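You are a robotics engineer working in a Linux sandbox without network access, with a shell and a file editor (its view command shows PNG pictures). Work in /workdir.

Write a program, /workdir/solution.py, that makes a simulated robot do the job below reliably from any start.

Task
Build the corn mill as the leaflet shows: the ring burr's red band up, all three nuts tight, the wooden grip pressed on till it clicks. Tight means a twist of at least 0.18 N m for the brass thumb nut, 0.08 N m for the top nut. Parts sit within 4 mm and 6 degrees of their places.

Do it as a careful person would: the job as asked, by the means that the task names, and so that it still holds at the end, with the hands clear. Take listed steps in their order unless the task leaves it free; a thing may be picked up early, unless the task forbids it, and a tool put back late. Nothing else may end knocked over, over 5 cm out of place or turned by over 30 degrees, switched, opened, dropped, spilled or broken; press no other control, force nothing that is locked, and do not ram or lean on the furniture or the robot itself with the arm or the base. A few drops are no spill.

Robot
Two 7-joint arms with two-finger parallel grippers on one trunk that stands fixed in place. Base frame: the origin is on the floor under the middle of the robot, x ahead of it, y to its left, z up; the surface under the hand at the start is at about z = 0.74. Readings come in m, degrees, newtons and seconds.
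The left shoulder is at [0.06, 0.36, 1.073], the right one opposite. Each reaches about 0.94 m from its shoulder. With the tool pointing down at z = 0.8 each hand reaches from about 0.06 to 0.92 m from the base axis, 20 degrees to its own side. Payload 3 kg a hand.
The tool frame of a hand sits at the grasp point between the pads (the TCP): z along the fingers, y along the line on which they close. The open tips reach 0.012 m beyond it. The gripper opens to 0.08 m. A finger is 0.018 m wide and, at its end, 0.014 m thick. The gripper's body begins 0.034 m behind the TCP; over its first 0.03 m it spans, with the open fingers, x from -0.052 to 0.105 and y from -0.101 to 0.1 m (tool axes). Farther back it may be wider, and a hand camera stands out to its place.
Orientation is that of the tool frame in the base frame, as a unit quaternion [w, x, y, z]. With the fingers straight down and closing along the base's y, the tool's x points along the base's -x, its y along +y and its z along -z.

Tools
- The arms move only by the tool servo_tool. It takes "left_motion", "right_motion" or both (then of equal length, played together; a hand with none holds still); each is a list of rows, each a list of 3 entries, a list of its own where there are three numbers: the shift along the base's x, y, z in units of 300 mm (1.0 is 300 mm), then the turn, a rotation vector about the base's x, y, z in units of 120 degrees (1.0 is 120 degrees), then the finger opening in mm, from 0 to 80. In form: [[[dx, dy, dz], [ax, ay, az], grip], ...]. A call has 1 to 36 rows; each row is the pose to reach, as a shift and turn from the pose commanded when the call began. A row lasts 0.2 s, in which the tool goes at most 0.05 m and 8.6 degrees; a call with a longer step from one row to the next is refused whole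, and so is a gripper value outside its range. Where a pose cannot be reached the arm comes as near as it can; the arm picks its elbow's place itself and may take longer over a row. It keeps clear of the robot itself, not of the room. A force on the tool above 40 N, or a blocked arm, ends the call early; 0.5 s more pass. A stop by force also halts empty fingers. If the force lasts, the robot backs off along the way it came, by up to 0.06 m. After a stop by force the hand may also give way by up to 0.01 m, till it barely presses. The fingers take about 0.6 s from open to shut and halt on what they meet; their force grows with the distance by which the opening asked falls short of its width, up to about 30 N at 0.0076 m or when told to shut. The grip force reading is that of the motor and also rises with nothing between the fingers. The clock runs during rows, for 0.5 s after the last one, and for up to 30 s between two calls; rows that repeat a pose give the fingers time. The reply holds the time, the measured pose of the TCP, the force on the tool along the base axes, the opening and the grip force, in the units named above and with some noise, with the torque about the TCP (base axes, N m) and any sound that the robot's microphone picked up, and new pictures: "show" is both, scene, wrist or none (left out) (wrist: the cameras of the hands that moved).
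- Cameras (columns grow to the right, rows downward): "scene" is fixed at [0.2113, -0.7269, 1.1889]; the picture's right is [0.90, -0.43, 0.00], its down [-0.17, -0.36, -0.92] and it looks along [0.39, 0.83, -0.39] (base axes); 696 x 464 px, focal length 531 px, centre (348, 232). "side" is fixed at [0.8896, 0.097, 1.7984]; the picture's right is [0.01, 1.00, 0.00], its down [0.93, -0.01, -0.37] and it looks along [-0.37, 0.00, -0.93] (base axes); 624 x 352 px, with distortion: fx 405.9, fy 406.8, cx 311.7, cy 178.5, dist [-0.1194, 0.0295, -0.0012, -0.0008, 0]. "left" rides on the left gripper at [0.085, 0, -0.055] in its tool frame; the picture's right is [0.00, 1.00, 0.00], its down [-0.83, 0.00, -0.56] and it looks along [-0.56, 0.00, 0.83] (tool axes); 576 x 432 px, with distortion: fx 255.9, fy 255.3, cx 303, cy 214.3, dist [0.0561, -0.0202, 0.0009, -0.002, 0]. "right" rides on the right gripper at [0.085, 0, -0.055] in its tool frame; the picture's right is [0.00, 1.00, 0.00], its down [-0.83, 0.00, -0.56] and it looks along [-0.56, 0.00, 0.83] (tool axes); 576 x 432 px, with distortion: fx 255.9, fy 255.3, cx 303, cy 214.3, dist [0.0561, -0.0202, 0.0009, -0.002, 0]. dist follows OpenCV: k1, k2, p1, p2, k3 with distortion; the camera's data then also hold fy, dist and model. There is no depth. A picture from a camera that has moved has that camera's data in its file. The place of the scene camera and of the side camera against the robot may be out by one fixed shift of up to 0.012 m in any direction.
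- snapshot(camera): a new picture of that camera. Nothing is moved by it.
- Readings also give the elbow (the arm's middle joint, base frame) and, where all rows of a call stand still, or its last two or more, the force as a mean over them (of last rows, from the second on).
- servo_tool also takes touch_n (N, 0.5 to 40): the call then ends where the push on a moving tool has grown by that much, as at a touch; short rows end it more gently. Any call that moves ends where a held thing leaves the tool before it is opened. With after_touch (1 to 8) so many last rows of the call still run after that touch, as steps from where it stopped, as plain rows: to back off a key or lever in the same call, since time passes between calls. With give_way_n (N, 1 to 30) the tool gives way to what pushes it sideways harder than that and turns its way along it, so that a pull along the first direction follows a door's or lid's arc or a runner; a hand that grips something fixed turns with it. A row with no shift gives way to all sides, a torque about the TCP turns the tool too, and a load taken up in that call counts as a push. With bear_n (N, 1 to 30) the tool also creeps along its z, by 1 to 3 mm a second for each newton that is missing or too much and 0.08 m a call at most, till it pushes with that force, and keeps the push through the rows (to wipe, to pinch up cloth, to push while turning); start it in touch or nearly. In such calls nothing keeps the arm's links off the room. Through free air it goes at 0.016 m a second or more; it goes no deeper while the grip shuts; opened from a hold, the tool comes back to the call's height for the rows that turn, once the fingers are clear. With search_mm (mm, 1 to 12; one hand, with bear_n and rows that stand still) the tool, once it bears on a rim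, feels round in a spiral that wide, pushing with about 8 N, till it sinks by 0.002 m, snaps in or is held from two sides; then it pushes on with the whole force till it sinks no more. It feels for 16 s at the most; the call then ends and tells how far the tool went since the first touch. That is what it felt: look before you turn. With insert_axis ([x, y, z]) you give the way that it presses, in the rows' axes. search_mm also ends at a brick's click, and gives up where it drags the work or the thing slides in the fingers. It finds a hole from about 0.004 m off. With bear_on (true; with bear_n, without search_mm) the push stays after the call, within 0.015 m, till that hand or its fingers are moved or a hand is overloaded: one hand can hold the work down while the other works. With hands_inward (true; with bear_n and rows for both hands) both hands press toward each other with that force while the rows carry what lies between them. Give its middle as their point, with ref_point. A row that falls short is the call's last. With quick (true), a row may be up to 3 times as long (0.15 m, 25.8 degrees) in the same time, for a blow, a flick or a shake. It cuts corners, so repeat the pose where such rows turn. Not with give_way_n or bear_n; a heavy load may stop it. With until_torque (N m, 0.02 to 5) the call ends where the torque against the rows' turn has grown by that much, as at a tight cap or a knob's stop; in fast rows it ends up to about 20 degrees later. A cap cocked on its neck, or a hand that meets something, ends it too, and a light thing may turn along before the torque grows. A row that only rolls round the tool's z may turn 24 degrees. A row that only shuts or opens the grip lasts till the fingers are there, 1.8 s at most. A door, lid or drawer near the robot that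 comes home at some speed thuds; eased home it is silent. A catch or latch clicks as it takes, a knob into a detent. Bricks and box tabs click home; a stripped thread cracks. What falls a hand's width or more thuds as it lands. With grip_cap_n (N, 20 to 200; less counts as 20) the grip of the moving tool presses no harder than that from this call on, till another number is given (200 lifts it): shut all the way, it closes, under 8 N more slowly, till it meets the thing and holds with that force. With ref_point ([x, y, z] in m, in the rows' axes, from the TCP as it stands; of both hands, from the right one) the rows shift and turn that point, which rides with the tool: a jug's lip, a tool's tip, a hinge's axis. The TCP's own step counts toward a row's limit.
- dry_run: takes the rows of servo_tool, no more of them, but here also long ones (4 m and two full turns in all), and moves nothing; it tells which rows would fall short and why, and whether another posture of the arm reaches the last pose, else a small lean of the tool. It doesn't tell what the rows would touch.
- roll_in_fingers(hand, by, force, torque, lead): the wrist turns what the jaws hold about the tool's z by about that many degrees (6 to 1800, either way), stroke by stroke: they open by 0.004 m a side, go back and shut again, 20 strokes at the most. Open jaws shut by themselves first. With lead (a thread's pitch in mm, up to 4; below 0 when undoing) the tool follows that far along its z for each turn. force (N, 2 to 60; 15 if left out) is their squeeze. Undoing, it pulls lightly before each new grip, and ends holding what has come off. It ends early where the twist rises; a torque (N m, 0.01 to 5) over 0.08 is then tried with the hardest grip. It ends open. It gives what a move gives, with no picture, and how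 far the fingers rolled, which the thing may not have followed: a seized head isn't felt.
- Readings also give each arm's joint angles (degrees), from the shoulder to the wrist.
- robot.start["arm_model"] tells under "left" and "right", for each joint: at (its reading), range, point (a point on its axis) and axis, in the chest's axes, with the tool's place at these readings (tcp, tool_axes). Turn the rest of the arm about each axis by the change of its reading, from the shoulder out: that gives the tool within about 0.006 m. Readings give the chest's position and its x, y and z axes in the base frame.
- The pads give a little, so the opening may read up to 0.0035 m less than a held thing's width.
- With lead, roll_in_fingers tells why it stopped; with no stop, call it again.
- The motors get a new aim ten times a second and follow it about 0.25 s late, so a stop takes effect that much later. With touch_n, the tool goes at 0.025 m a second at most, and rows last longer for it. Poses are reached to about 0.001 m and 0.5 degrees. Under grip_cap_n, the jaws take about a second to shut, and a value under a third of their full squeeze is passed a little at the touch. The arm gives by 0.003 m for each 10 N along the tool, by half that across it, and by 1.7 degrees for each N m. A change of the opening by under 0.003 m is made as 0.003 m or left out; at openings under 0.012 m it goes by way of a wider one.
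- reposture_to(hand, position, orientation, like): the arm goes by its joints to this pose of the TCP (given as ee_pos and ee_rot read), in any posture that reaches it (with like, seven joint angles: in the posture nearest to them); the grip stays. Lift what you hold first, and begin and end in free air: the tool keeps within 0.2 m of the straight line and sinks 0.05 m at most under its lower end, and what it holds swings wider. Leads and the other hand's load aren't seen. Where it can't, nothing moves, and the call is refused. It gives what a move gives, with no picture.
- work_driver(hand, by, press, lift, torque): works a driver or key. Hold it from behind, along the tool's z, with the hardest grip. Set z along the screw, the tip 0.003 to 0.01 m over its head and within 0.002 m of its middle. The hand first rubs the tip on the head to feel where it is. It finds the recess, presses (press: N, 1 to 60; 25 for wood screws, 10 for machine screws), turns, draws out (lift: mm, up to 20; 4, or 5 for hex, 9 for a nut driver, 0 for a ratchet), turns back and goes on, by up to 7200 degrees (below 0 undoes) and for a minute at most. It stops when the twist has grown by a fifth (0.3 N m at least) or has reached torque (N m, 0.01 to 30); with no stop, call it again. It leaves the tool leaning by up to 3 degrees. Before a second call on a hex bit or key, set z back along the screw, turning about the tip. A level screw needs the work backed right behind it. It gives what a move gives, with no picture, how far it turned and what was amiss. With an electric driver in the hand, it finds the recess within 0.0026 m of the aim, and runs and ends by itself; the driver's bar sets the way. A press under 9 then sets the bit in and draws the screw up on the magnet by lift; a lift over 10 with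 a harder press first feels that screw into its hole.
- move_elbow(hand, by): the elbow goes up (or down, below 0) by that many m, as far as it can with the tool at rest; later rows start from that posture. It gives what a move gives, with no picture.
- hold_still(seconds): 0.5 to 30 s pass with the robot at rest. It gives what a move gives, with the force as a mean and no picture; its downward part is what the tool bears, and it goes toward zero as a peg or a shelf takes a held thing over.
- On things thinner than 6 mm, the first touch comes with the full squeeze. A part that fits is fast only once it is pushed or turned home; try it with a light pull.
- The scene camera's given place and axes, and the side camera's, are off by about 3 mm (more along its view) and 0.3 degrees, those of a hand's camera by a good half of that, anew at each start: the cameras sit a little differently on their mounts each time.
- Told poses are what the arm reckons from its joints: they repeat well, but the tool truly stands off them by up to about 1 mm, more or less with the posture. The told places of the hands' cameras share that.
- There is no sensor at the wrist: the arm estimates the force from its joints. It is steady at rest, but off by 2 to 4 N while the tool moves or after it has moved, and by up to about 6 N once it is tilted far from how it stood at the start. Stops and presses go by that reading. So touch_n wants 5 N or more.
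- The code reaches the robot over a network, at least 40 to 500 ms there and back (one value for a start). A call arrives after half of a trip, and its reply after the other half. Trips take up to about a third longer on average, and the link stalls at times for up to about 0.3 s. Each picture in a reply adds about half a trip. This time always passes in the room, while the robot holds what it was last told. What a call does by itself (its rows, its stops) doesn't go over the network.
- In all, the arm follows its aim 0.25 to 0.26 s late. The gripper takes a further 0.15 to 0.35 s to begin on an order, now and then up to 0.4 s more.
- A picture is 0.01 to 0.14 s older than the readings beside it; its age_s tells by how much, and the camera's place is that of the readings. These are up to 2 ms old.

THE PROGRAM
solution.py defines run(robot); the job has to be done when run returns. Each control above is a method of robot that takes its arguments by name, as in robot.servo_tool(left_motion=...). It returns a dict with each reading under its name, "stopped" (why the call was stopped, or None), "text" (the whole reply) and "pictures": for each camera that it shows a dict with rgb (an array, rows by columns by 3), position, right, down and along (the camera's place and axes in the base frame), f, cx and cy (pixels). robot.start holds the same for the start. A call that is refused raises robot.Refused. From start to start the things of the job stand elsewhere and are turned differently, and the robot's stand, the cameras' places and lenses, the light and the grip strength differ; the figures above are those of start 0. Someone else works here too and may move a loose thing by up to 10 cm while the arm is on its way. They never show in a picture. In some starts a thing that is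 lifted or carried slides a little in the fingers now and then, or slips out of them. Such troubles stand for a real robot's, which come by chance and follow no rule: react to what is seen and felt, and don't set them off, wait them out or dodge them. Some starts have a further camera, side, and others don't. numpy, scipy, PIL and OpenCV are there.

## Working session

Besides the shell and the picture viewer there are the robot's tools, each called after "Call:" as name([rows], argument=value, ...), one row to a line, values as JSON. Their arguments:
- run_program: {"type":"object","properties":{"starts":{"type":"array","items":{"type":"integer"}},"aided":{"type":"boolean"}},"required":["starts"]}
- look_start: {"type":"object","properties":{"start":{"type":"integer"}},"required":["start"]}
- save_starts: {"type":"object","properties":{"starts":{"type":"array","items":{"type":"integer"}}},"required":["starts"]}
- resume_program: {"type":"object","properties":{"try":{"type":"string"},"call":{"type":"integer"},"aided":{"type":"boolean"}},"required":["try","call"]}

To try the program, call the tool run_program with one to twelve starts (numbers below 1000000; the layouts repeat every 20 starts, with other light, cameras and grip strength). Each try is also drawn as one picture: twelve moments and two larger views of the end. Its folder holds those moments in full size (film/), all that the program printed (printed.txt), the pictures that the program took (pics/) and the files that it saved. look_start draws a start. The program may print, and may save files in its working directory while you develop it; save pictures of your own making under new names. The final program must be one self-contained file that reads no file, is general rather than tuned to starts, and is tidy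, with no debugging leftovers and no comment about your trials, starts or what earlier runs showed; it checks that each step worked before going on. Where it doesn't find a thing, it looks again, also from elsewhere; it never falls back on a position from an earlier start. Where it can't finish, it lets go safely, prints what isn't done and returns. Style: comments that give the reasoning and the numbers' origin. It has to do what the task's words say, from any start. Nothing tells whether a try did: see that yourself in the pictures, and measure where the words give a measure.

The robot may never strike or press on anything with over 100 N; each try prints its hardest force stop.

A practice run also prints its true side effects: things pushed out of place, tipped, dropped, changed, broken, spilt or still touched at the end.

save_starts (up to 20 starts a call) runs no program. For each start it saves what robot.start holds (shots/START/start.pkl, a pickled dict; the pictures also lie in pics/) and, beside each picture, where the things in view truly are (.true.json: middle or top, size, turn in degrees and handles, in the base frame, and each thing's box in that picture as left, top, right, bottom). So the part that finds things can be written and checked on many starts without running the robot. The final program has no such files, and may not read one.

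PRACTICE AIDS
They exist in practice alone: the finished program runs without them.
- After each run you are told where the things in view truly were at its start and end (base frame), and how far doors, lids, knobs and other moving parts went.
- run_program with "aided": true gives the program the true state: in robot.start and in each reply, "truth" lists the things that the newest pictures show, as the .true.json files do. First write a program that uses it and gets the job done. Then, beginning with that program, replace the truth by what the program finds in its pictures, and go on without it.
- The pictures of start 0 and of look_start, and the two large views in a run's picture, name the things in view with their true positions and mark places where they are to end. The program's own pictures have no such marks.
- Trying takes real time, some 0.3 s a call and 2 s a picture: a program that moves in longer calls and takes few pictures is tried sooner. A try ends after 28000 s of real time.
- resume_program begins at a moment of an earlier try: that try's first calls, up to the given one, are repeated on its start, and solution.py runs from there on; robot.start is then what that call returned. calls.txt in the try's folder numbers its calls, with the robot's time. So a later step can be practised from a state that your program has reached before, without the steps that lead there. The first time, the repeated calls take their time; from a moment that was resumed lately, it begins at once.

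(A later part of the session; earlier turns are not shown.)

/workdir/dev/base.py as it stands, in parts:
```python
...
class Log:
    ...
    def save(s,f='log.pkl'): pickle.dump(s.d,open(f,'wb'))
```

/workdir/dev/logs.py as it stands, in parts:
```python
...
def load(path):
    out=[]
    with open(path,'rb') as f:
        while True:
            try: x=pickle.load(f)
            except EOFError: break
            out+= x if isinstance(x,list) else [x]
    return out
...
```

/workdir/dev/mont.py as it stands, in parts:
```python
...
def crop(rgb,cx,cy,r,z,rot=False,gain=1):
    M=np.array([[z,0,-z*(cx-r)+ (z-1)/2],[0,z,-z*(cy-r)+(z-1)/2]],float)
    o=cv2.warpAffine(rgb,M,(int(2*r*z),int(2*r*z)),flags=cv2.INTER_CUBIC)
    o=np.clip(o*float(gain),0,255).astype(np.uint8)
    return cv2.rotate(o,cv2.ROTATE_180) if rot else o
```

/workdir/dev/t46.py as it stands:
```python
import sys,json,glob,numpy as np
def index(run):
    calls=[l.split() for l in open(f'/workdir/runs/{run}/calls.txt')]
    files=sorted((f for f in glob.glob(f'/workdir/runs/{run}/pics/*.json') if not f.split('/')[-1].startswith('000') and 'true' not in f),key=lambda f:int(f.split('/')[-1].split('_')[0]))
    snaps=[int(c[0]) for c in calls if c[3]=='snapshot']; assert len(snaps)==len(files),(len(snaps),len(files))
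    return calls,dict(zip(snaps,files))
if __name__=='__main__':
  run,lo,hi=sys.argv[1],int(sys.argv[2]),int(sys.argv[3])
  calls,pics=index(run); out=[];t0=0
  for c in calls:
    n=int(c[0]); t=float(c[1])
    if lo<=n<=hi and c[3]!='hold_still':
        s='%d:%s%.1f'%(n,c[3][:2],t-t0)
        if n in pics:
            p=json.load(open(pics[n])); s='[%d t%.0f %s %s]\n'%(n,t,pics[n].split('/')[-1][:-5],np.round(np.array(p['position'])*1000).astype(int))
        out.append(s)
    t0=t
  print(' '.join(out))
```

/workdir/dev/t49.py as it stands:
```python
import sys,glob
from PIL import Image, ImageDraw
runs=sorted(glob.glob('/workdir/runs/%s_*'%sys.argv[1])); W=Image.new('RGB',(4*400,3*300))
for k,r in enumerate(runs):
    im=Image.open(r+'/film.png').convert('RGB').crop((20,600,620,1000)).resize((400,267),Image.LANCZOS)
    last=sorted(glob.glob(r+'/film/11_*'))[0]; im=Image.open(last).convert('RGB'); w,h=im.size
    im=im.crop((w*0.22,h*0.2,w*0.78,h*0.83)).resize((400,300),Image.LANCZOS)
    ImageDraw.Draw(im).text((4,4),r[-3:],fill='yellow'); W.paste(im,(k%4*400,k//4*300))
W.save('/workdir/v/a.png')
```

Call:
run_program(starts=[421,422,424,425,426,427,428,433,437,439,440,456])

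```text
start 421: the program ran to its end; ended at 1247 s after 646 calls; force stops 0; side effects: none; picture: runs/054_start421/film.png
truly, at the start (base frame, m): mill body middle [0.458, 0.007, 0.82], turned -91.0 degrees; meal drawer middle [0.293, 0.251, 0.758], turned 83.0 degrees; spindle middle [0.486, 0.219, 0.818], turned -90.0 degrees; cone burr middle [0.424, 0.468, 0.754], turned 38.0 degrees; ring burr middle [0.581, 0.278, 0.754], turned 139.0 degrees; copper hopper middle [0.293, 0.437, 0.765], turned 152.0 degrees; bridge middle [0.529, -0.229, 0.746], turned 9.0 degrees; spacer middle [0.53, 0.142, 0.75], turned -107.0 degrees; crank middle [0.296, 0.033, 0.751], turned 138.0 degrees; brass thumb nut middle [0.315, -0.11, 0.747], turned -178.0 degrees; brass thumb nut middle [0.309, 0.127, 0.747], turned 132.0 degrees; top nut middle [0.609, -0.16, 0.75], turned 163.0 degrees; wooden grip middle [0.404, -0.208, 0.756], turned -22.0 degrees; peg block middle [0.486, 0.219, 0.75], turned -90.0 degrees; mill leaflet middle [0.764, 0.002, 0.873], turned -85.0 degrees
truly, at the end (base frame, m): mill body middle [0.458, 0.007, 0.82], turned -91.0 degrees; meal drawer middle [0.455, 0.008, 0.772], turned -91.0 degrees; spindle middle [0.48, 0.006, 0.862], turned -101.0 degrees; cone burr middle [0.48, 0.006, 0.823], turned 18.0 degrees; ring burr middle [0.479, 0.007, 0.821], turned 92.0 degrees; copper hopper middle [0.48, 0.007, 0.852], turned 88.0 degrees; bridge middle [0.479, 0.006, 0.884], turned 88.0 degrees; spacer middle [0.48, 0.005, 0.9], turned 151.0 degrees; crank middle [0.48, -0.035, 0.919], turned -90.0 degrees; brass thumb nut middle [0.482, 0.07, 0.897], turned -28.0 degrees; brass thumb nut middle [0.479, -0.058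, 0.897], turned 117.0 degrees; top nut middle [0.48, 0.005, 0.931], turned -104.0 degrees; wooden grip middle [0.48, -0.074, 0.932], turned 10.0 degrees
The mill is built.

start 422: the program ran to its end; ended at 1516 s after 742 calls; force stops 0; side effects: none; picture: runs/054_start422/film.png
truly, at the start (base frame, m): mill body middle [0.406, -0.009, 0.82], turned -91.0 degrees; meal drawer middle [0.339, 0.179, 0.758], turned -71.0 degrees; spindle middle [0.496, 0.136, 0.818], turned -97.0 degrees; cone burr middle [0.504, 0.263, 0.754], turned 67.0 degrees; ring burr middle [0.56, 0.339, 0.754], turned -98.0 degrees; copper hopper middle [0.379, 0.322, 0.765], turned 179.0 degrees; bridge middle [0.57, -0.27, 0.746], turned -148.0 degrees; spacer middle [0.231, -0.155, 0.75], turned -178.0 degrees; crank middle [0.392, -0.173, 0.751], turned -179.0 degrees; brass thumb nut middle [0.454, -0.264, 0.747], turned 28.0 degrees; brass thumb nut middle [0.242, -0.05, 0.747], turned -37.0 degrees; top nut middle [0.283, -0.285, 0.75], turned 64.0 degrees; wooden grip middle [0.385, -0.237, 0.756], turned 137.0 degrees; peg block middle [0.496, 0.136, 0.75], turned -97.0 degrees; mill leaflet middle [0.715, 0.036, 0.873], turned -108.0 degrees
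truly, at the end (base frame, m): mill body middle [0.405, -0.009, 0.82], turned -92.0 degrees; meal drawer middle [0.403, -0.009, 0.772], turned -92.0 degrees; spindle middle [0.427, -0.01, 0.862], turned -164.0 degrees; cone burr middle [0.427, -0.01, 0.823], turned 76.0 degrees; ring burr middle [0.428, -0.01, 0.821], turned -100.0 degrees; copper hopper middle [0.428, -0.011, 0.852], turned 116.0 degrees; bridge middle [0.427, -0.009, 0.884], turned -92.0 degrees; spacer middle [0.426, -0.01, 0.9], turned -107.0 degrees; crank middle [0.424, -0.049, 0.919], turned -93.0 degrees; brass thumb nut middle [0.426, -0.073, 0.897], turned 13.0 degrees; brass thumb nut middle [0.43, 0.054, 0.897], turned -86.0 degrees; top nut middle [0.426, -0.01, 0.931], turned 71.0 degrees; wooden grip middle [0.422, -0.089, 0.932], turned 151.0 degrees
Trouble: the grip isn't where it was.
The mill is built.

start 424: the program ran to its end; ended at 1393 s after 671 calls; force stops 0; side effects: none; picture: runs/054_start424/film.png
truly, at the start (base frame, m): mill body middle [0.458, 0.06, 0.82], turned -95.0 degrees; meal drawer middle [0.343, 0.338, 0.758], turned 85.0 degrees; spindle middle [0.539, 0.212, 0.818], turned -85.0 degrees; cone burr middle [0.454, 0.342, 0.754], turned 160.0 degrees; ring burr middle [0.591, 0.431, 0.754], turned -126.0 degrees; copper hopper middle [0.376, 0.498, 0.765], turned 122.0 degrees; bridge middle [0.677, -0.204, 0.746], turned -71.0 degrees; spacer middle [0.567, -0.157, 0.75], turned -114.0 degrees; crank middle [0.449, -0.181, 0.751], turned 88.0 degrees; brass thumb nut middle [0.278, 0.017, 0.747], turned -8.0 degrees; brass thumb nut middle [0.275, 0.114, 0.747], turned -51.0 degrees; top nut middle [0.293, -0.182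, 0.75], turned -19.0 degrees; wooden grip middle [0.575, -0.096, 0.756], turned -176.0 degrees; peg block middle [0.539, 0.212, 0.75], turned -85.0 degrees; mill leaflet middle [0.745, 0.149, 0.873], turned -84.0 degrees
truly, at the end (base frame, m): mill body middle [0.458, 0.06, 0.82], turned -94.0 degrees; meal drawer middle [0.456, 0.061, 0.772], turned -94.0 degrees; spindle middle [0.48, 0.058, 0.862], turned -168.0 degrees; cone burr middle [0.48, 0.058, 0.823], turned 119.0 degrees; ring burr middle [0.48, 0.058, 0.821], turned -175.0 degrees; copper hopper middle [0.481, 0.059, 0.852], turned 167.0 degrees; bridge middle [0.479, 0.058, 0.884], turned -94.0 degrees; spacer middle [0.48, 0.058, 0.9], turned 126.0 degrees; crank middle [0.476, 0.018, 0.919], turned -95.0 degrees; brass thumb nut middle [0.485, 0.122, 0.897], turned -118.0 degrees; brass thumb nut middle [0.476, -0.006, 0.897], turned -1.0 degrees; top nut middle [0.48, 0.057, 0.931], turned -37.0 degrees; wooden grip middle [0.473, -0.022, 0.932], turned 164.0 degrees; roller middle [0.518, -0.74, 0.763], turned 0.0 degrees
The mill is built.

start 425: the program ran to its end; ended at 1603 s after 731 calls; force stops 0; side effects: none; picture: runs/054_start425/film.png
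truly, at the start (base frame, m): mill body middle [0.412, 0.09, 0.82], turned -84.0 degrees; meal drawer middle [0.299, 0.245, 0.758], turned -92.0 degrees; spindle middle [0.472, 0.273, 0.818], turned -56.0 degrees; cone burr middle [0.56, 0.242, 0.754], turned -155.0 degrees; ring burr middle [0.418, 0.446, 0.754], turned -138.0 degrees; copper hopper middle [0.29, 0.432, 0.765], turned 96.0 degrees; bridge middle [0.568, 0.035, 0.746], turned -111.0 degrees; spacer middle [0.593, 0.177, 0.75], turned 83.0 degrees; crank middle [0.464, -0.076, 0.751], turned 97.0 degrees; brass thumb nut middle [0.264, 0.008, 0.747], turned -56.0 degrees; brass thumb nut middle [0.238, -0.083, 0.747], turned 141.0 degrees; top nut middle [0.365, -0.283, 0.75], turned -53.0 degrees; wooden grip middle [0.402, -0.193, 0.756], turned -77.0 degrees; peg block middle [0.472, 0.273, 0.75], turned -56.0 degrees; mill leaflet middle [0.736, 0.063, 0.873], turned -89.0 degrees
truly, at the end (base frame, m): mill body middle [0.411, 0.09, 0.82], turned -84.0 degrees; meal drawer middle [0.409, 0.09, 0.772], turned -84.0 degrees; spindle middle [0.434, 0.092, 0.862], turned -97.0 degrees; cone burr middle [0.434, 0.093, 0.823], turned 81.0 degrees; ring burr middle [0.434, 0.093, 0.821], turned -146.0 degrees; copper hopper middle [0.433, 0.093, 0.852], turned 134.0 degrees; bridge middle [0.433, 0.093, 0.884], turned -85.0 degrees; spacer middle [0.434, 0.092, 0.9], turned 107.0 degrees; crank middle [0.437, 0.052, 0.919], turned -85.0 degrees; brass thumb nut middle [0.44, 0.029, 0.897], turned 32.0 degrees; brass thumb nut middle [0.427, 0.156, 0.897], turned 25.0 degrees; top nut middle [0.434, 0.092, 0.931], turned -135.0 degrees; wooden grip middle [0.44, 0.013, 0.932], turned -29.0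 degrees; roller middle [0.518, -0.74, 0.763], turned 0.0 degrees
Trouble: the hopper slipped out of the fingers.
The mill is built.

start 426: the program ran to its end; ended at 1523 s after 726 calls; force stops 0; side effects: none; picture: runs/054_start426/film.png
truly, at the start (base frame, m): mill body middle [0.414, -0.063, 0.82], turned -88.0 degrees; meal drawer middle [0.302, 0.105, 0.758], turned -73.0 degrees; spindle middle [0.48, 0.124, 0.818], turned -79.0 degrees; cone burr middle [0.564, 0.021, 0.754], turned -174.0 degrees; ring burr middle [0.456, 0.213, 0.754], turned -105.0 degrees; copper hopper middle [0.328, 0.324, 0.765], turned -146.0 degrees; bridge middle [0.493, -0.219, 0.746], turned 8.0 degrees; spacer middle [0.236, -0.03, 0.75], turned -76.0 degrees; crank middle [0.538, -0.362, 0.751], turned 54.0 degrees; brass thumb nut middle [0.462, -0.413, 0.747], turned -109.0 degrees; brass thumb nut middle [0.28, -0.13, 0.747], turned 107.0 degrees; top nut middle [0.303, -0.322, 0.75], turned 100.0 degrees; wooden grip middle [0.31, -0.217, 0.756], turned -175.0 degrees; mill leaflet middle [0.766, -0.117, 0.873], turned -85.0 degrees; peg block middle [0.48, 0.124, 0.75], turned -79.0 degrees
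truly, at the end (base frame, m): mill body middle [0.412, -0.07, 0.82], turned -88.0 degrees; meal drawer middle [0.409, -0.071, 0.772], turned -88.0 degrees; spindle middle [0.434, -0.07, 0.862], turned -100.0 degrees; cone burr middle [0.434, -0.07, 0.823], turned 77.0 degrees; ring burr middle [0.434, -0.069, 0.821], turned 103.0 degrees; copper hopper middle [0.434, -0.07, 0.852], turned -68.0 degrees; bridge middle [0.434, -0.07, 0.884], turned 92.0 degrees; spacer middle [0.434, -0.071, 0.9], turned 11.0 degrees; crank middle [0.435, -0.11, 0.919], turned -88.0 degrees; brass thumb nut middle [0.437, -0.133, 0.897], turned 19.0 degrees; brass thumb nut middle [0.431, -0.005, 0.897], turned -91.0 degrees; top nut middle [0.434, -0.071, 0.931], turned 29.0 degrees; wooden grip middle [0.436, -0.15, 0.932], turned 174.0 degrees; mustard powder tin middle [0.338, 0.87, 0.749], turned -90.0 degrees
Trouble: the drawer slipped out of the fingers.
The mill is built.

start 427: the program ran to its end; ended at 1465 s after 752 calls; force stops 0; side effects: none; picture: runs/054_start427/film.png
truly, at the start (base frame, m): mill body middle [0.494, 0.071, 0.82], turned 1.0 degrees; meal drawer middle [0.566, 0.345, 0.758], turned 90.0 degrees; spindle middle [0.461, 0.219, 0.818], turned -96.0 degrees; cone burr middle [0.632, 0.254, 0.754], turned -106.0 degrees; ring burr middle [0.683, 0.414, 0.754], turned 103.0 degrees; copper hopper middle [0.389, 0.402, 0.765], turned 144.0 degrees; bridge middle [0.632, -0.154, 0.746], turned -50.0 degrees; spacer middle [0.473, -0.385, 0.75], turned -130.0 degrees; crank middle [0.508, -0.249, 0.751], turned -97.0 degrees; brass thumb nut middle [0.331, -0.049, 0.747], turned -38.0 degrees; brass thumb nut middle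 [0.635, 0.068, 0.747], turned 164.0 degrees; top nut middle [0.499, -0.163, 0.75], turned -41.0 degrees; wooden grip middle [0.443, -0.057, 0.756], turned -1.0 degrees; peg block middle [0.461, 0.219, 0.75], turned -96.0 degrees; mill leaflet middle [0.873, 0.085, 0.873], turned -91.0 degrees
truly, at the end (base frame, m): mill body middle [0.494, 0.071, 0.82], turned 2.0 degrees; meal drawer middle [0.495, 0.068, 0.772], turned 2.0 degrees; spindle middle [0.494, 0.093, 0.862], turned -128.0 degrees; cone burr middle [0.494, 0.093, 0.823], turned 171.0 degrees; ring burr middle [0.494, 0.092, 0.821], turned 79.0 degrees; copper hopper middle [0.494, 0.093, 0.852], turned 147.0 degrees; bridge middle [0.493, 0.092, 0.884], turned 1.0 degrees; spacer middle [0.494, 0.093, 0.9], turned 115.0 degrees; crank middle [0.534, 0.095, 0.919], turned 2.0 degrees; brass thumb nut middle [0.43, 0.092, 0.897], turned -162.0 degrees; brass thumb nut middle [0.558, 0.095, 0.897], turned 23.0 degrees; top nut middle [0.494, 0.093, 0.931], turned -65.0 degrees; wooden grip middle [0.573, 0.096, 0.932], turned 15.0 degrees
Trouble: the crank slipped out of the fingers.
The mill is built.

start 428: the program ran to its end; ended at 1741 s after 846 calls; force stops 0; side effects: none; picture: runs/054_start428/film.png
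truly, at the start (base frame, m): mill body middle [0.421, -0.03, 0.82], turned -90.0 degrees; meal drawer middle [0.398, 0.16, 0.758], turned -148.0 degrees; spindle middle [0.54, 0.142, 0.818], turned -77.0 degrees; cone burr middle [0.576, 0.303, 0.754], turned -12.0 degrees; ring burr middle [0.646, 0.197, 0.754], turned -127.0 degrees; copper hopper middle [0.339, 0.347, 0.765], turned -45.0 degrees; bridge middle [0.361, -0.364, 0.746], turned -166.0 degrees; spacer middle [0.249, -0.163, 0.75], turned 112.0 degrees; crank middle [0.267, -0.035, 0.751], turned -41.0 degrees; brass thumb nut middle [0.345, -0.215, 0.747], turned 112.0 degrees; brass thumb nut middle [0.31, -0.278, 0.747], turned -167.0 degrees; top nut middle [0.446, -0.162, 0.75], turned -26.0 degrees; wooden grip middle [0.438, -0.235, 0.756], turned 88.0 degrees; peg block middle [0.54, 0.142, 0.75], turned -77.0 degrees; mill leaflet middle [0.689, -0.138, 0.873], turned -96.0 degrees
truly, at the end (base frame, m): mill body middle [0.42, -0.03, 0.82], turned -90.0 degrees; meal drawer middle [0.418, -0.031, 0.772], turned -90.0 degrees; spindle middle [0.442, -0.031, 0.862], turned 18.0 degrees; cone burr middle [0.443, -0.03, 0.823], turned -32.0 degrees; ring burr middle [0.443, -0.031, 0.821], turned -158.0 degrees; copper hopper middle [0.443, -0.03, 0.852], turned -168.0 degrees; bridge middle [0.443, -0.03, 0.884], turned -91.0 degrees; spacer middle [0.441, -0.031, 0.9], turned -27.0 degrees; crank middle [0.441, -0.071, 0.919], turned -91.0 degrees; brass thumb nut middle [0.443, 0.033, 0.897], turned -15.0 degrees; brass thumb nut middle [0.443, -0.095, 0.897], turned -153.0 degrees; top nut middle [0.441, -0.031, 0.931], turned 50.0 degrees; wooden grip middle [0.44, -0.11, 0.932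], turned 77.0 degrees
Trouble: the spindle slipped out of the fingers.
Trouble: no hand gets at the spindle.
Trouble: no hand gets at the spindle.
Trouble: the hopper isn't where it was.
The mill is built.

start 433: the program ran to its end; ended at 1321 s after 739 calls; force stops 1, the hardest at 40 N; side effects: none; picture: runs/054_start433/film.png
truly, at the start (base frame, m): mill body middle [0.529, -0.036, 0.82], turned -108.0 degrees; meal drawer middle [0.518, 0.176, 0.758], turned -68.0 degrees; spindle middle [0.682, 0.155, 0.818], turned -113.0 degrees; cone burr middle [0.7, 0.072, 0.754], turned -159.0 degrees; ring burr middle [0.738, 0.256, 0.754], turned -87.0 degrees; copper hopper middle [0.549, 0.311, 0.765], turned -73.0 degrees; bridge middle [0.71, -0.065, 0.746], turned 69.0 degrees; spacer middle [0.606, -0.185, 0.75], turned 77.0 degrees; crank middle [0.589, -0.309, 0.751], turned -117.0 degrees; brass thumb nut middle [0.415, -0.292, 0.747], turned -21.0 degrees; brass thumb nut middle [0.543, -0.185, 0.747], turned 136.0 degrees; top nut middle [0.457, -0.189, 0.75], turned -147.0 degrees; wooden grip middle [0.604, -0.407, 0.756], turned -65.0 degrees; peg block middle [0.682, 0.155, 0.75], turned -113.0 degrees
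truly, at the end (base frame, m): mill body middle [0.528, -0.035, 0.82], turned -107.0 degrees; meal drawer middle [0.526, -0.034, 0.772], turned -107.0 degrees; spindle middle [0.55, -0.043, 0.862], turned -179.0 degrees; cone burr middle [0.55, -0.042, 0.823], turned -72.0 degrees; ring burr middle [0.55, -0.043, 0.821], turned 168.0 degrees; copper hopper middle [0.55, -0.043, 0.852], turned 174.0 degrees; bridge middle [0.549, -0.042, 0.884], turned 72.0 degrees; spacer middle [0.55, -0.043, 0.9], turned -128.0 degrees; crank middle [0.538, -0.081, 0.919], turned -108.0 degrees; brass thumb nut middle [0.569, 0.019, 0.897], turned 170.0 degrees; brass thumb nut middle [0.531, -0.103, 0.897], turned 153.0 degrees; top nut middle [0.55, -0.043, 0.931], turned -150.0 degrees; wooden grip middle [0.526, -0.119, 0.932], turned -7.0 degrees
The mill is built.

start 437: the program ran to its end; ended at 1249 s after 666 calls; force stops 0; side effects: none; picture: runs/054_start437/film.png
truly, at the start (base frame, m): mill body middle [0.525, 0.025, 0.82], turned -92.0 degrees; meal drawer middle [0.322, 0.108, 0.758], turned -107.0 degrees; spindle middle [0.447, 0.193, 0.818], turned -81.0 degrees; cone burr middle [0.46, 0.407, 0.754], turned -37.0 degrees; ring burr middle [0.63, 0.337, 0.754], turned -21.0 degrees; copper hopper middle [0.32, 0.348, 0.765], turned 69.0 degrees; bridge middle [0.479, -0.41, 0.746], turned 122.0 degrees; spacer middle [0.499, -0.156, 0.75], turned -58.0 degrees; crank middle [0.351, -0.424, 0.751], turned -16.0 degrees; brass thumb nut middle [0.234, -0.035, 0.747], turned 36.0 degrees; brass thumb nut middle [0.301, -0.057, 0.747], turned -109.0 degrees; top nut middle [0.386, -0.056, 0.75], turned 0.0 degrees; wooden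 grip middle [0.26, -0.181, 0.756], turned 93.0 degrees; mill leaflet middle [0.755, 0.032, 0.873], turned -89.0 degrees; peg block middle [0.447, 0.193, 0.75], turned -81.0 degrees
truly, at the end (base frame, m): mill body middle [0.525, 0.025, 0.82], turned -92.0 degrees; meal drawer middle [0.522, 0.025, 0.772], turned -92.0 degrees; spindle middle [0.547, 0.024, 0.862], turned -162.0 degrees; cone burr middle [0.547, 0.024, 0.823], turned 83.0 degrees; ring burr middle [0.547, 0.023, 0.821], turned 127.0 degrees; copper hopper middle [0.548, 0.023, 0.852], turned -22.0 degrees; bridge middle [0.547, 0.025, 0.884], turned -93.0 degrees; spacer middle [0.547, 0.024, 0.9], turned -62.0 degrees; crank middle [0.545, -0.016, 0.919], turned -92.0 degrees; brass thumb nut middle [0.545, -0.04, 0.897], turned 163.0 degrees; brass thumb nut middle [0.55, 0.088, 0.897], turned 121.0 degrees; top nut middle [0.547, 0.024, 0.931], turned -58.0 degrees; wooden grip middle [0.544, -0.055, 0.932], turned 137.0 degrees
The mill is built.

start 439: the program ran to its end; ended at 1615 s after 695 calls; force stops 0; side effects: none; picture: runs/054_start439/film.png
truly, at the start (base frame, m): mill body middle [0.447, 0.07, 0.82], turned -76.0 degrees; meal drawer middle [0.406, 0.276, 0.758], turned -102.0 degrees; spindle middle [0.624, 0.235, 0.818], turned -80.0 degrees; cone burr middle [0.539, 0.375, 0.754], turned 119.0 degrees; ring burr middle [0.451, 0.402, 0.754], turned 34.0 degrees; copper hopper middle [0.329, 0.427, 0.765], turned -19.0 degrees; bridge middle [0.469, -0.202, 0.746], turned -114.0 degrees; spacer middle [0.295, 0.249, 0.75], turned 82.0 degrees; crank middle [0.615, -0.013, 0.751], turned -55.0 degrees; brass thumb nut middle [0.356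, -0.18, 0.747], turned 33.0 degrees; brass thumb nut middle [0.286, 0.045, 0.747], turned 97.0 degrees; top nut middle [0.286, -0.166, 0.75], turned 107.0 degrees; wooden grip middle [0.594, -0.13, 0.756], turned 113.0 degrees; peg block middle [0.624, 0.235, 0.75], turned -80.0 degrees; mill leaflet middle [0.816, 0.119, 0.873], turned -85.0 degrees
truly, at the end (base frame, m): mill body middle [0.446, 0.07, 0.82], turned -77.0 degrees; meal drawer middle [0.443, 0.069, 0.772], turned -77.0 degrees; spindle middle [0.467, 0.074, 0.862], turned -149.0 degrees; cone burr middle [0.467, 0.075, 0.823], turned 103.0 degrees; ring burr middle [0.467, 0.075, 0.821], turned 32.0 degrees; copper hopper middle [0.467, 0.076, 0.852], turned -84.0 degrees; bridge middle [0.467, 0.075, 0.884], turned -77.0 degrees; spacer middle [0.466, 0.074, 0.9], turned -17.0 degrees; crank middle [0.474, 0.035, 0.919], turned -78.0 degrees; brass thumb nut middle [0.482, 0.013, 0.897], turned -22.0 degrees; brass thumb nut middle [0.453, 0.137, 0.897], turned -7.0 degrees; top nut middle [0.466, 0.073, 0.931], turned 93.0 degrees; wooden grip middle [0.483, -0.004, 0.932], turned 93.0 degrees
Trouble: the cone burr slipped out of the fingers.
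The mill is built.

start 440: the program ran to its end; ended at 1407 s after 693 calls; force stops 0; side effects: none; picture: runs/054_start440/film.png
truly, at the start (base frame, m): mill body middle [0.555, 0.115, 0.82], turned 174.0 degrees; meal drawer middle [0.473, 0.332, 0.758], turned -72.0 degrees; spindle middle [0.64, 0.309, 0.818], turned -86.0 degrees; cone burr middle [0.687, 0.221, 0.754], turned -90.0 degrees; ring burr middle [0.667, 0.418, 0.754], turned -93.0 degrees; copper hopper middle [0.506, 0.472, 0.765], turned 157.0 degrees; bridge middle [0.735, -0.196, 0.746], turned 172.0 degrees; spacer middle [0.716, -0.02, 0.75], turned 178.0 degrees; crank middle [0.677, -0.281, 0.751], turned -18.0 degrees; brass thumb nut middle [0.64, -0.114, 0.747], turned -38.0 degrees; brass thumb nut middle [0.403, 0.014, 0.747], turned -115.0 degrees; top nut middle [0.533, -0.339, 0.75], turned 128.0 degrees; wooden grip middle [0.514, -0.11, 0.756], turned -75.0 degrees; peg block middle [0.64, 0.309, 0.75], turned -86.0 degrees; mill leaflet middle [0.875, 0.091, 0.873], turned -89.0 degrees
truly, at the end (base frame, m): mill body middle [0.554, 0.116, 0.82], turned 174.0 degrees; meal drawer middle [0.555, 0.118, 0.772], turned 174.0 degrees; spindle middle [0.552, 0.094, 0.862], turned -136.0 degrees; cone burr middle [0.552, 0.093, 0.823], turned 90.0 degrees; ring burr middle [0.552, 0.093, 0.821], turned -123.0 degrees; copper hopper middle [0.552, 0.093, 0.852], turned 153.0 degrees; bridge middle [0.553, 0.094, 0.884], turned 173.0 degrees; crank middle [0.513, 0.099, 0.919], turned 173.0 degrees; brass thumb nut middle [0.488, 0.1, 0.897], turned -37.0 degrees; brass thumb nut middle [0.616, 0.086, 0.897], turned 97.0 degrees; top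 nut middle [0.552, 0.094, 0.931], turned 176.0 degrees; wooden grip middle [0.474, 0.103, 0.932], turned -22.0 degrees
Trouble: the ring burr slipped out of the fingers.
The mill is built.

start 456: the program ran to its end; ended at 1301 s after 693 calls; force stops 0; side effects: none; picture: runs/054_start456/film.png
truly, at the start (base frame, m): mill body middle [0.421, 0.02, 0.82], turned -90.0 degrees; meal drawer middle [0.379, 0.205, 0.758], turned -91.0 degrees; spindle middle [0.503, 0.198, 0.818], turned -69.0 degrees; cone burr middle [0.48, 0.325, 0.754], turned 10.0 degrees; ring burr middle [0.25, 0.171, 0.754], turned -66.0 degrees; copper hopper middle [0.371, 0.41, 0.765], turned 108.0 degrees; bridge middle [0.491, -0.279, 0.746], turned 139.0 degrees; spacer middle [0.213, -0.137, 0.75], turned -17.0 degrees; crank middle [0.253, 0.017, 0.751], turned 42.0 degrees; brass thumb nut middle [0.489, -0.372, 0.747], turned 99.0 degrees; brass thumb nut middle [0.449, -0.12, 0.747], turned 178.0 degrees; top nut middle [0.563, -0.165, 0.75], turned 104.0 degrees; wooden grip middle [0.564, -0.059, 0.756], turned 146.0 degrees; mill leaflet middle [0.715, 0.056, 0.873], turned -87.0 degrees; peg block middle [0.503, 0.198, 0.75], turned -69.0 degrees
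truly, at the end (base frame, m): mill body middle [0.42, 0.02, 0.82], turned -91.0 degrees; meal drawer middle [0.418, 0.02, 0.772], turned -91.0 degrees; spindle middle [0.443, 0.02, 0.862], turned 17.0 degrees; cone burr middle [0.443, 0.02, 0.823], turned -29.0 degrees; ring burr middle [0.443, 0.019, 0.821], turned 54.0 degrees; copper hopper middle [0.443, 0.019, 0.852], turned 154.0 degrees; bridge middle [0.442, 0.02, 0.884], turned -91.0 degrees; spacer middle [0.443, 0.02, 0.9], turned 19.0 degrees; crank middle [0.441, -0.02, 0.919], turned -92.0 degrees; brass thumb nut middle [0.442, -0.044, 0.897], turned 167.0 degrees; brass thumb nut middle [0.443, 0.084, 0.897], turned 49.0 degrees; top nut middle [0.443, 0.02, 0.931], turned 121.0 degrees; wooden grip middle [0.44, -0.059, 0.932], turned 144.0 degrees
Trouble: the ring burr isn't where it was.
The mill is built.
```

```bash
cd /workdir/dev && python t46.py 054_start440 100 260 && ls ../runs/054_start440/film && python t49.py 054
```

```text
100:se7.9 101:se1.3 102:se1.5 103:se2.3 [105 t179 128_left [ 555  118 1067]]
 106:se5.9 107:re1.5 108:re1.4 [110 t189 134_left [659 439 926]]
 111:se2.6 [113 t193 137_left [658 437 894]]
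 114:se2.0 115:se1.1 116:se1.8 [118 t199 143_left [658 437 867]]
 119:se1.8 120:se1.8 121:se6.3 122:re2.0 123:se1.5 124:se3.1 [126 t217 152_left [ 651  438 1100]]
 127:re3.6 128:se1.1 129:se3.1 [131 t226 158_left [615 367 956]]
 132:re4.0 133:re3.4 134:se1.1 135:se3.1 [137 t239 165_left [833 431 914]]
 138:re3.1 139:se1.1 140:se3.1 [142 t248 171_left [678 585 913]]
 143:se11.0 144:re2.6 [146 t263 176_left [670 453 925]]
 147:se2.5 [149 t267 179_left [671 453 893]]
 150:se2.1 151:se1.1 152:se2.2 [154 t274 184_left [671 453 865]]
 155:se2.0 156:re2.0 157:re1.5 [159 t280 190_left [ 556  119 1083]]
 160:se2.6 161:se0.9 162:se7.9 163:se1.7 164:se1.6 165:se2.5 [167 t299 199_left [ 556  120 1066]]
 168:se6.1 169:re1.8 170:re2.2 [172 t310 205_left [459 444 949]]
 173:se3.1 [175 t315 208_left [459 448 917]]
 176:se2.1 177:se1.3 178:se1.5 [180 t321 213_left [458 447 889]]
 181:se1.9 182:re2.2 183:re1.4 [185 t328 219_left [ 502   72 1107]]
 186:se2.7 187:se1.1 188:se8.0 189:se1.1 190:se1.5 191:se2.1 [193 t346 228_left [ 503   73 1066]]
 194:se2.9 195:re2.2 196:re2.2 197:re2.2 198:re2.7 [200 t360 235_right [ 651 -184  869]]
 201:se3.3 [203 t364 239_right [ 650 -183  837]]
 204:se2.4 205:se1.3 206:se1.7 [208 t371 244_right [ 651 -184  809]]
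 209:se2.0 210:re1.7 211:re1.4 [213 t378 249_right [ 468  102 1027]]
 214:se2.7 [216 t382 252_right [ 465   76 1027]]
 217:se2.3 218:se0.9 219:se2.9 220:se0.9 221:se0.9 222:se1.9 223:se1.3 224:se1.7 [226 t396 263_right [ 468  102 1026]]
 227:se4.7 228:re2.2 229:re1.5 [231 t406 269_right [321  -8 872]]
 232:se2.6 [234 t410 272_right [322  -8 841]]
 235:se2.0 236:se1.1 237:se1.5 [239 t416 277_right [322  -7 813]]
 240:se1.7 241:re2.1 242:re2.1 [244 t423 282_right [531  95 998]]
 245:se2.5 246:se0.9 247:se1.5 248:se1.5 249:se1.5 [251 t432 290_right [ 532   95 1026]]
 252:se5.2 253:re2.3 254:re2.4 255:re2.2 256:re2.9 [258 t449 297_left [ 582  166 1028]]
 259:se3.4
00_0s.png
01_43s.png
02_85s.png
03_123s.png
04_185s.png
05_262s.png
06_404s.png
07_639s.png
08_924s.png
09_1080s.png
10_1261s.png
11_1407s.png
```

View /workdir/v/a.png

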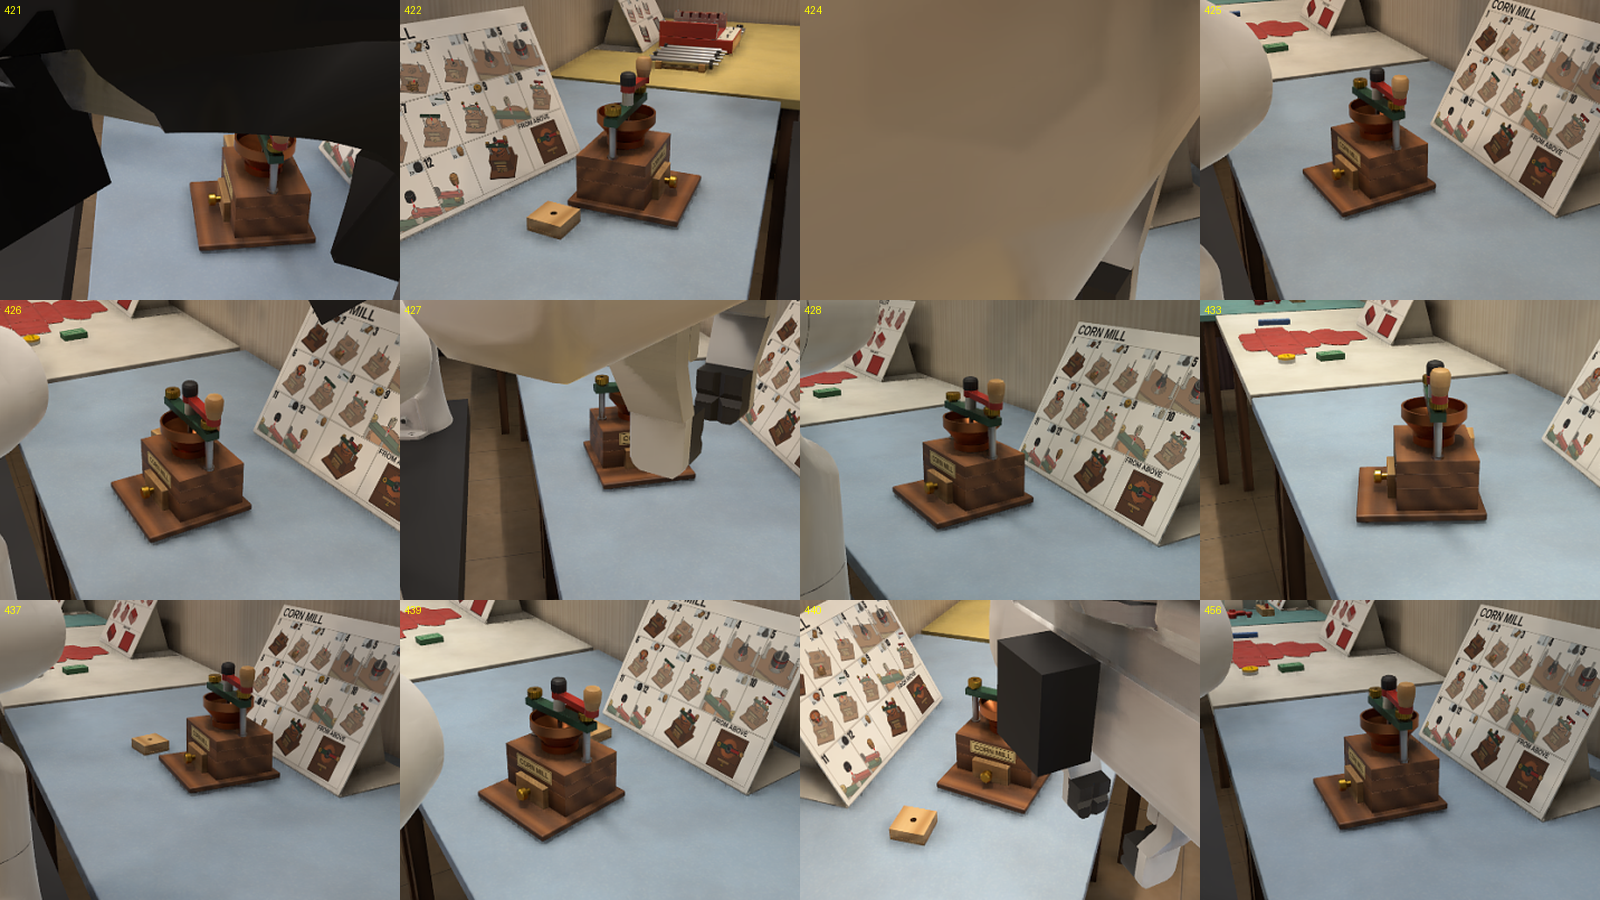

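```bash
cd /workdir/dev && cat > t52.py <<'EOF'
from PIL import Image, ImageDraw
import glob
R='/workdir/runs/054_start440/'
pics=sorted(glob.glob(R+'pics/*.png'),key=lambda f:int(f.split('/')[-1].split('_')[0]))
W=Image.new('RGB',(4*330,2*280))
items=[('pics/158_left.png',(203,130,403,300)),('pics/165_left.png',(203,130,403,300)),('pics/171_left.png',(203,130,403,300)),('pics/190_left.png',(183,120,423,324)),
       ('film/09_1080s.png',(280,110,460,263)),('film/10_1261s.png',(280,110,460,263)),(pics[-2][len(R):],(130,120,480,417)),(pics[-1][len(R):],(130,120,480,417))]
for k,(f,box) in enumerate(items):
    im=Image.open(R+f).convert('RGB')
    im=im.crop(box).resize((330,280),Image.LANCZOS); ImageDraw.Draw(im).text((4,4),f,fill='yellow'); W.paste(im,(k%4*330,k//4*280))
W.save('/workdir/v/a.png')
EOF
python t52.py
```

```text
(no output)
```

View /workdir/v/a.png

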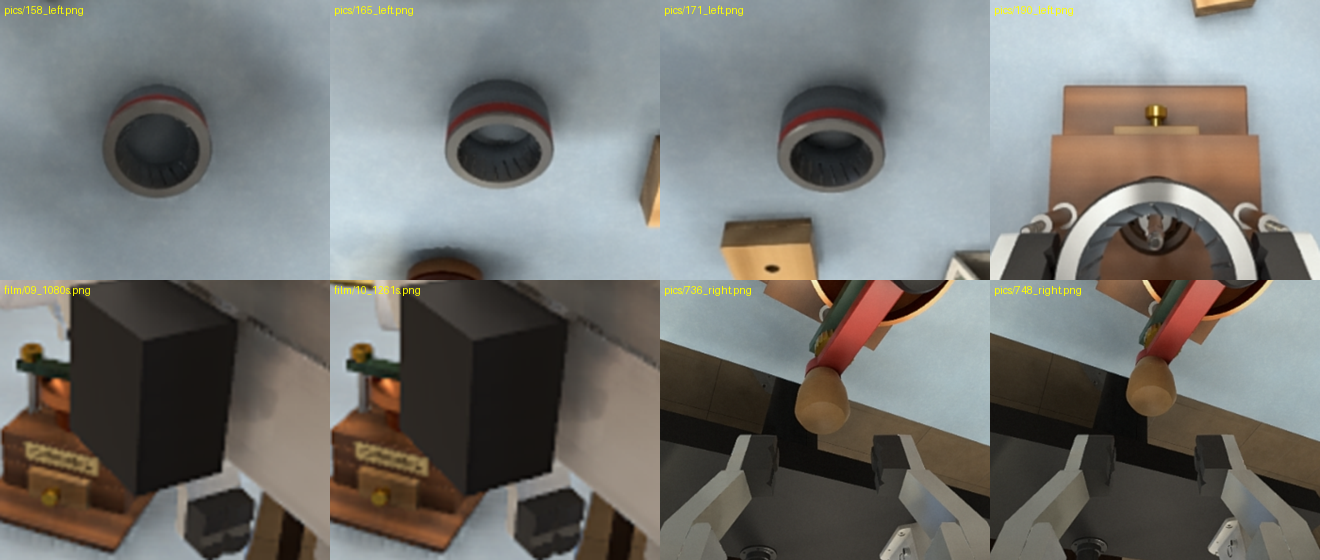

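```bash
cd /workdir/dev && python t46.py 054_start440 330 450 | grep -o "\[.*\]" && cat > t53.py <<'EOF'
from PIL import Image, ImageDraw
from t46 import index
import json,sys
run=sys.argv[1]; lo,hi=int(sys.argv[2]),int(sys.argv[3])
calls,pics=index(run); ns=[n for n in sorted(pics) if lo<=n<=hi and json.load(open(pics[n]))['position'][2]>0.93][:12]
W=Image.new('RGB',(4*330,3*280))
for k,n in enumerate(ns):
    im=Image.open(pics[n][:-5]+'.png').convert('RGB').crop((183,110,423,314)).resize((330,280),Image.LANCZOS)
    ImageDraw.Draw(im).text((4,4),'#%d'%n,fill='yellow'); W.paste(im,(k%4*330,k//4*280))
W.save('/workdir/v/a.png')
EOF
python t53.py 054_start440 335 450
```

```text
[330 t802 377_right [456 179 965]]
[335 t878 383_right [404  89 964]]
[342 t890 390_right [630 -19 872]]
[345 t894 393_right [631 -20 840]]
[350 t901 398_right [632 -20 812]]
[355 t908 403_right [ 471  102 1031]]
[362 t921 410_right [ 468  103 1026]]
[367 t928 416_right [ 590 -254  868]]
[370 t932 419_right [ 589 -252  837]]
[375 t938 424_right [ 591 -252  809]]
[380 t948 429_right [ 606   88 1026]]
[383 t952 432_right [ 603   63 1026]]
[393 t965 442_right [ 604   87 1026]]
[398 t975 448_right [ 575 -413  874]]
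[401 t979 451_right [ 576 -412  842]]
[406 t985 456_right [ 576 -412  813]]
[411 t993 461_right [ 638   83 1031]]
[418 t1003 468_right [ 638   84 1043]]
[422 t1013 472_right [ 638  106 1060]]
[425 t1017 475_right [ 637  107 1029]]
[429 t1022 479_right [ 638  106 1001]]
[432 t1025 483_right [ 638  106 1001]]
```

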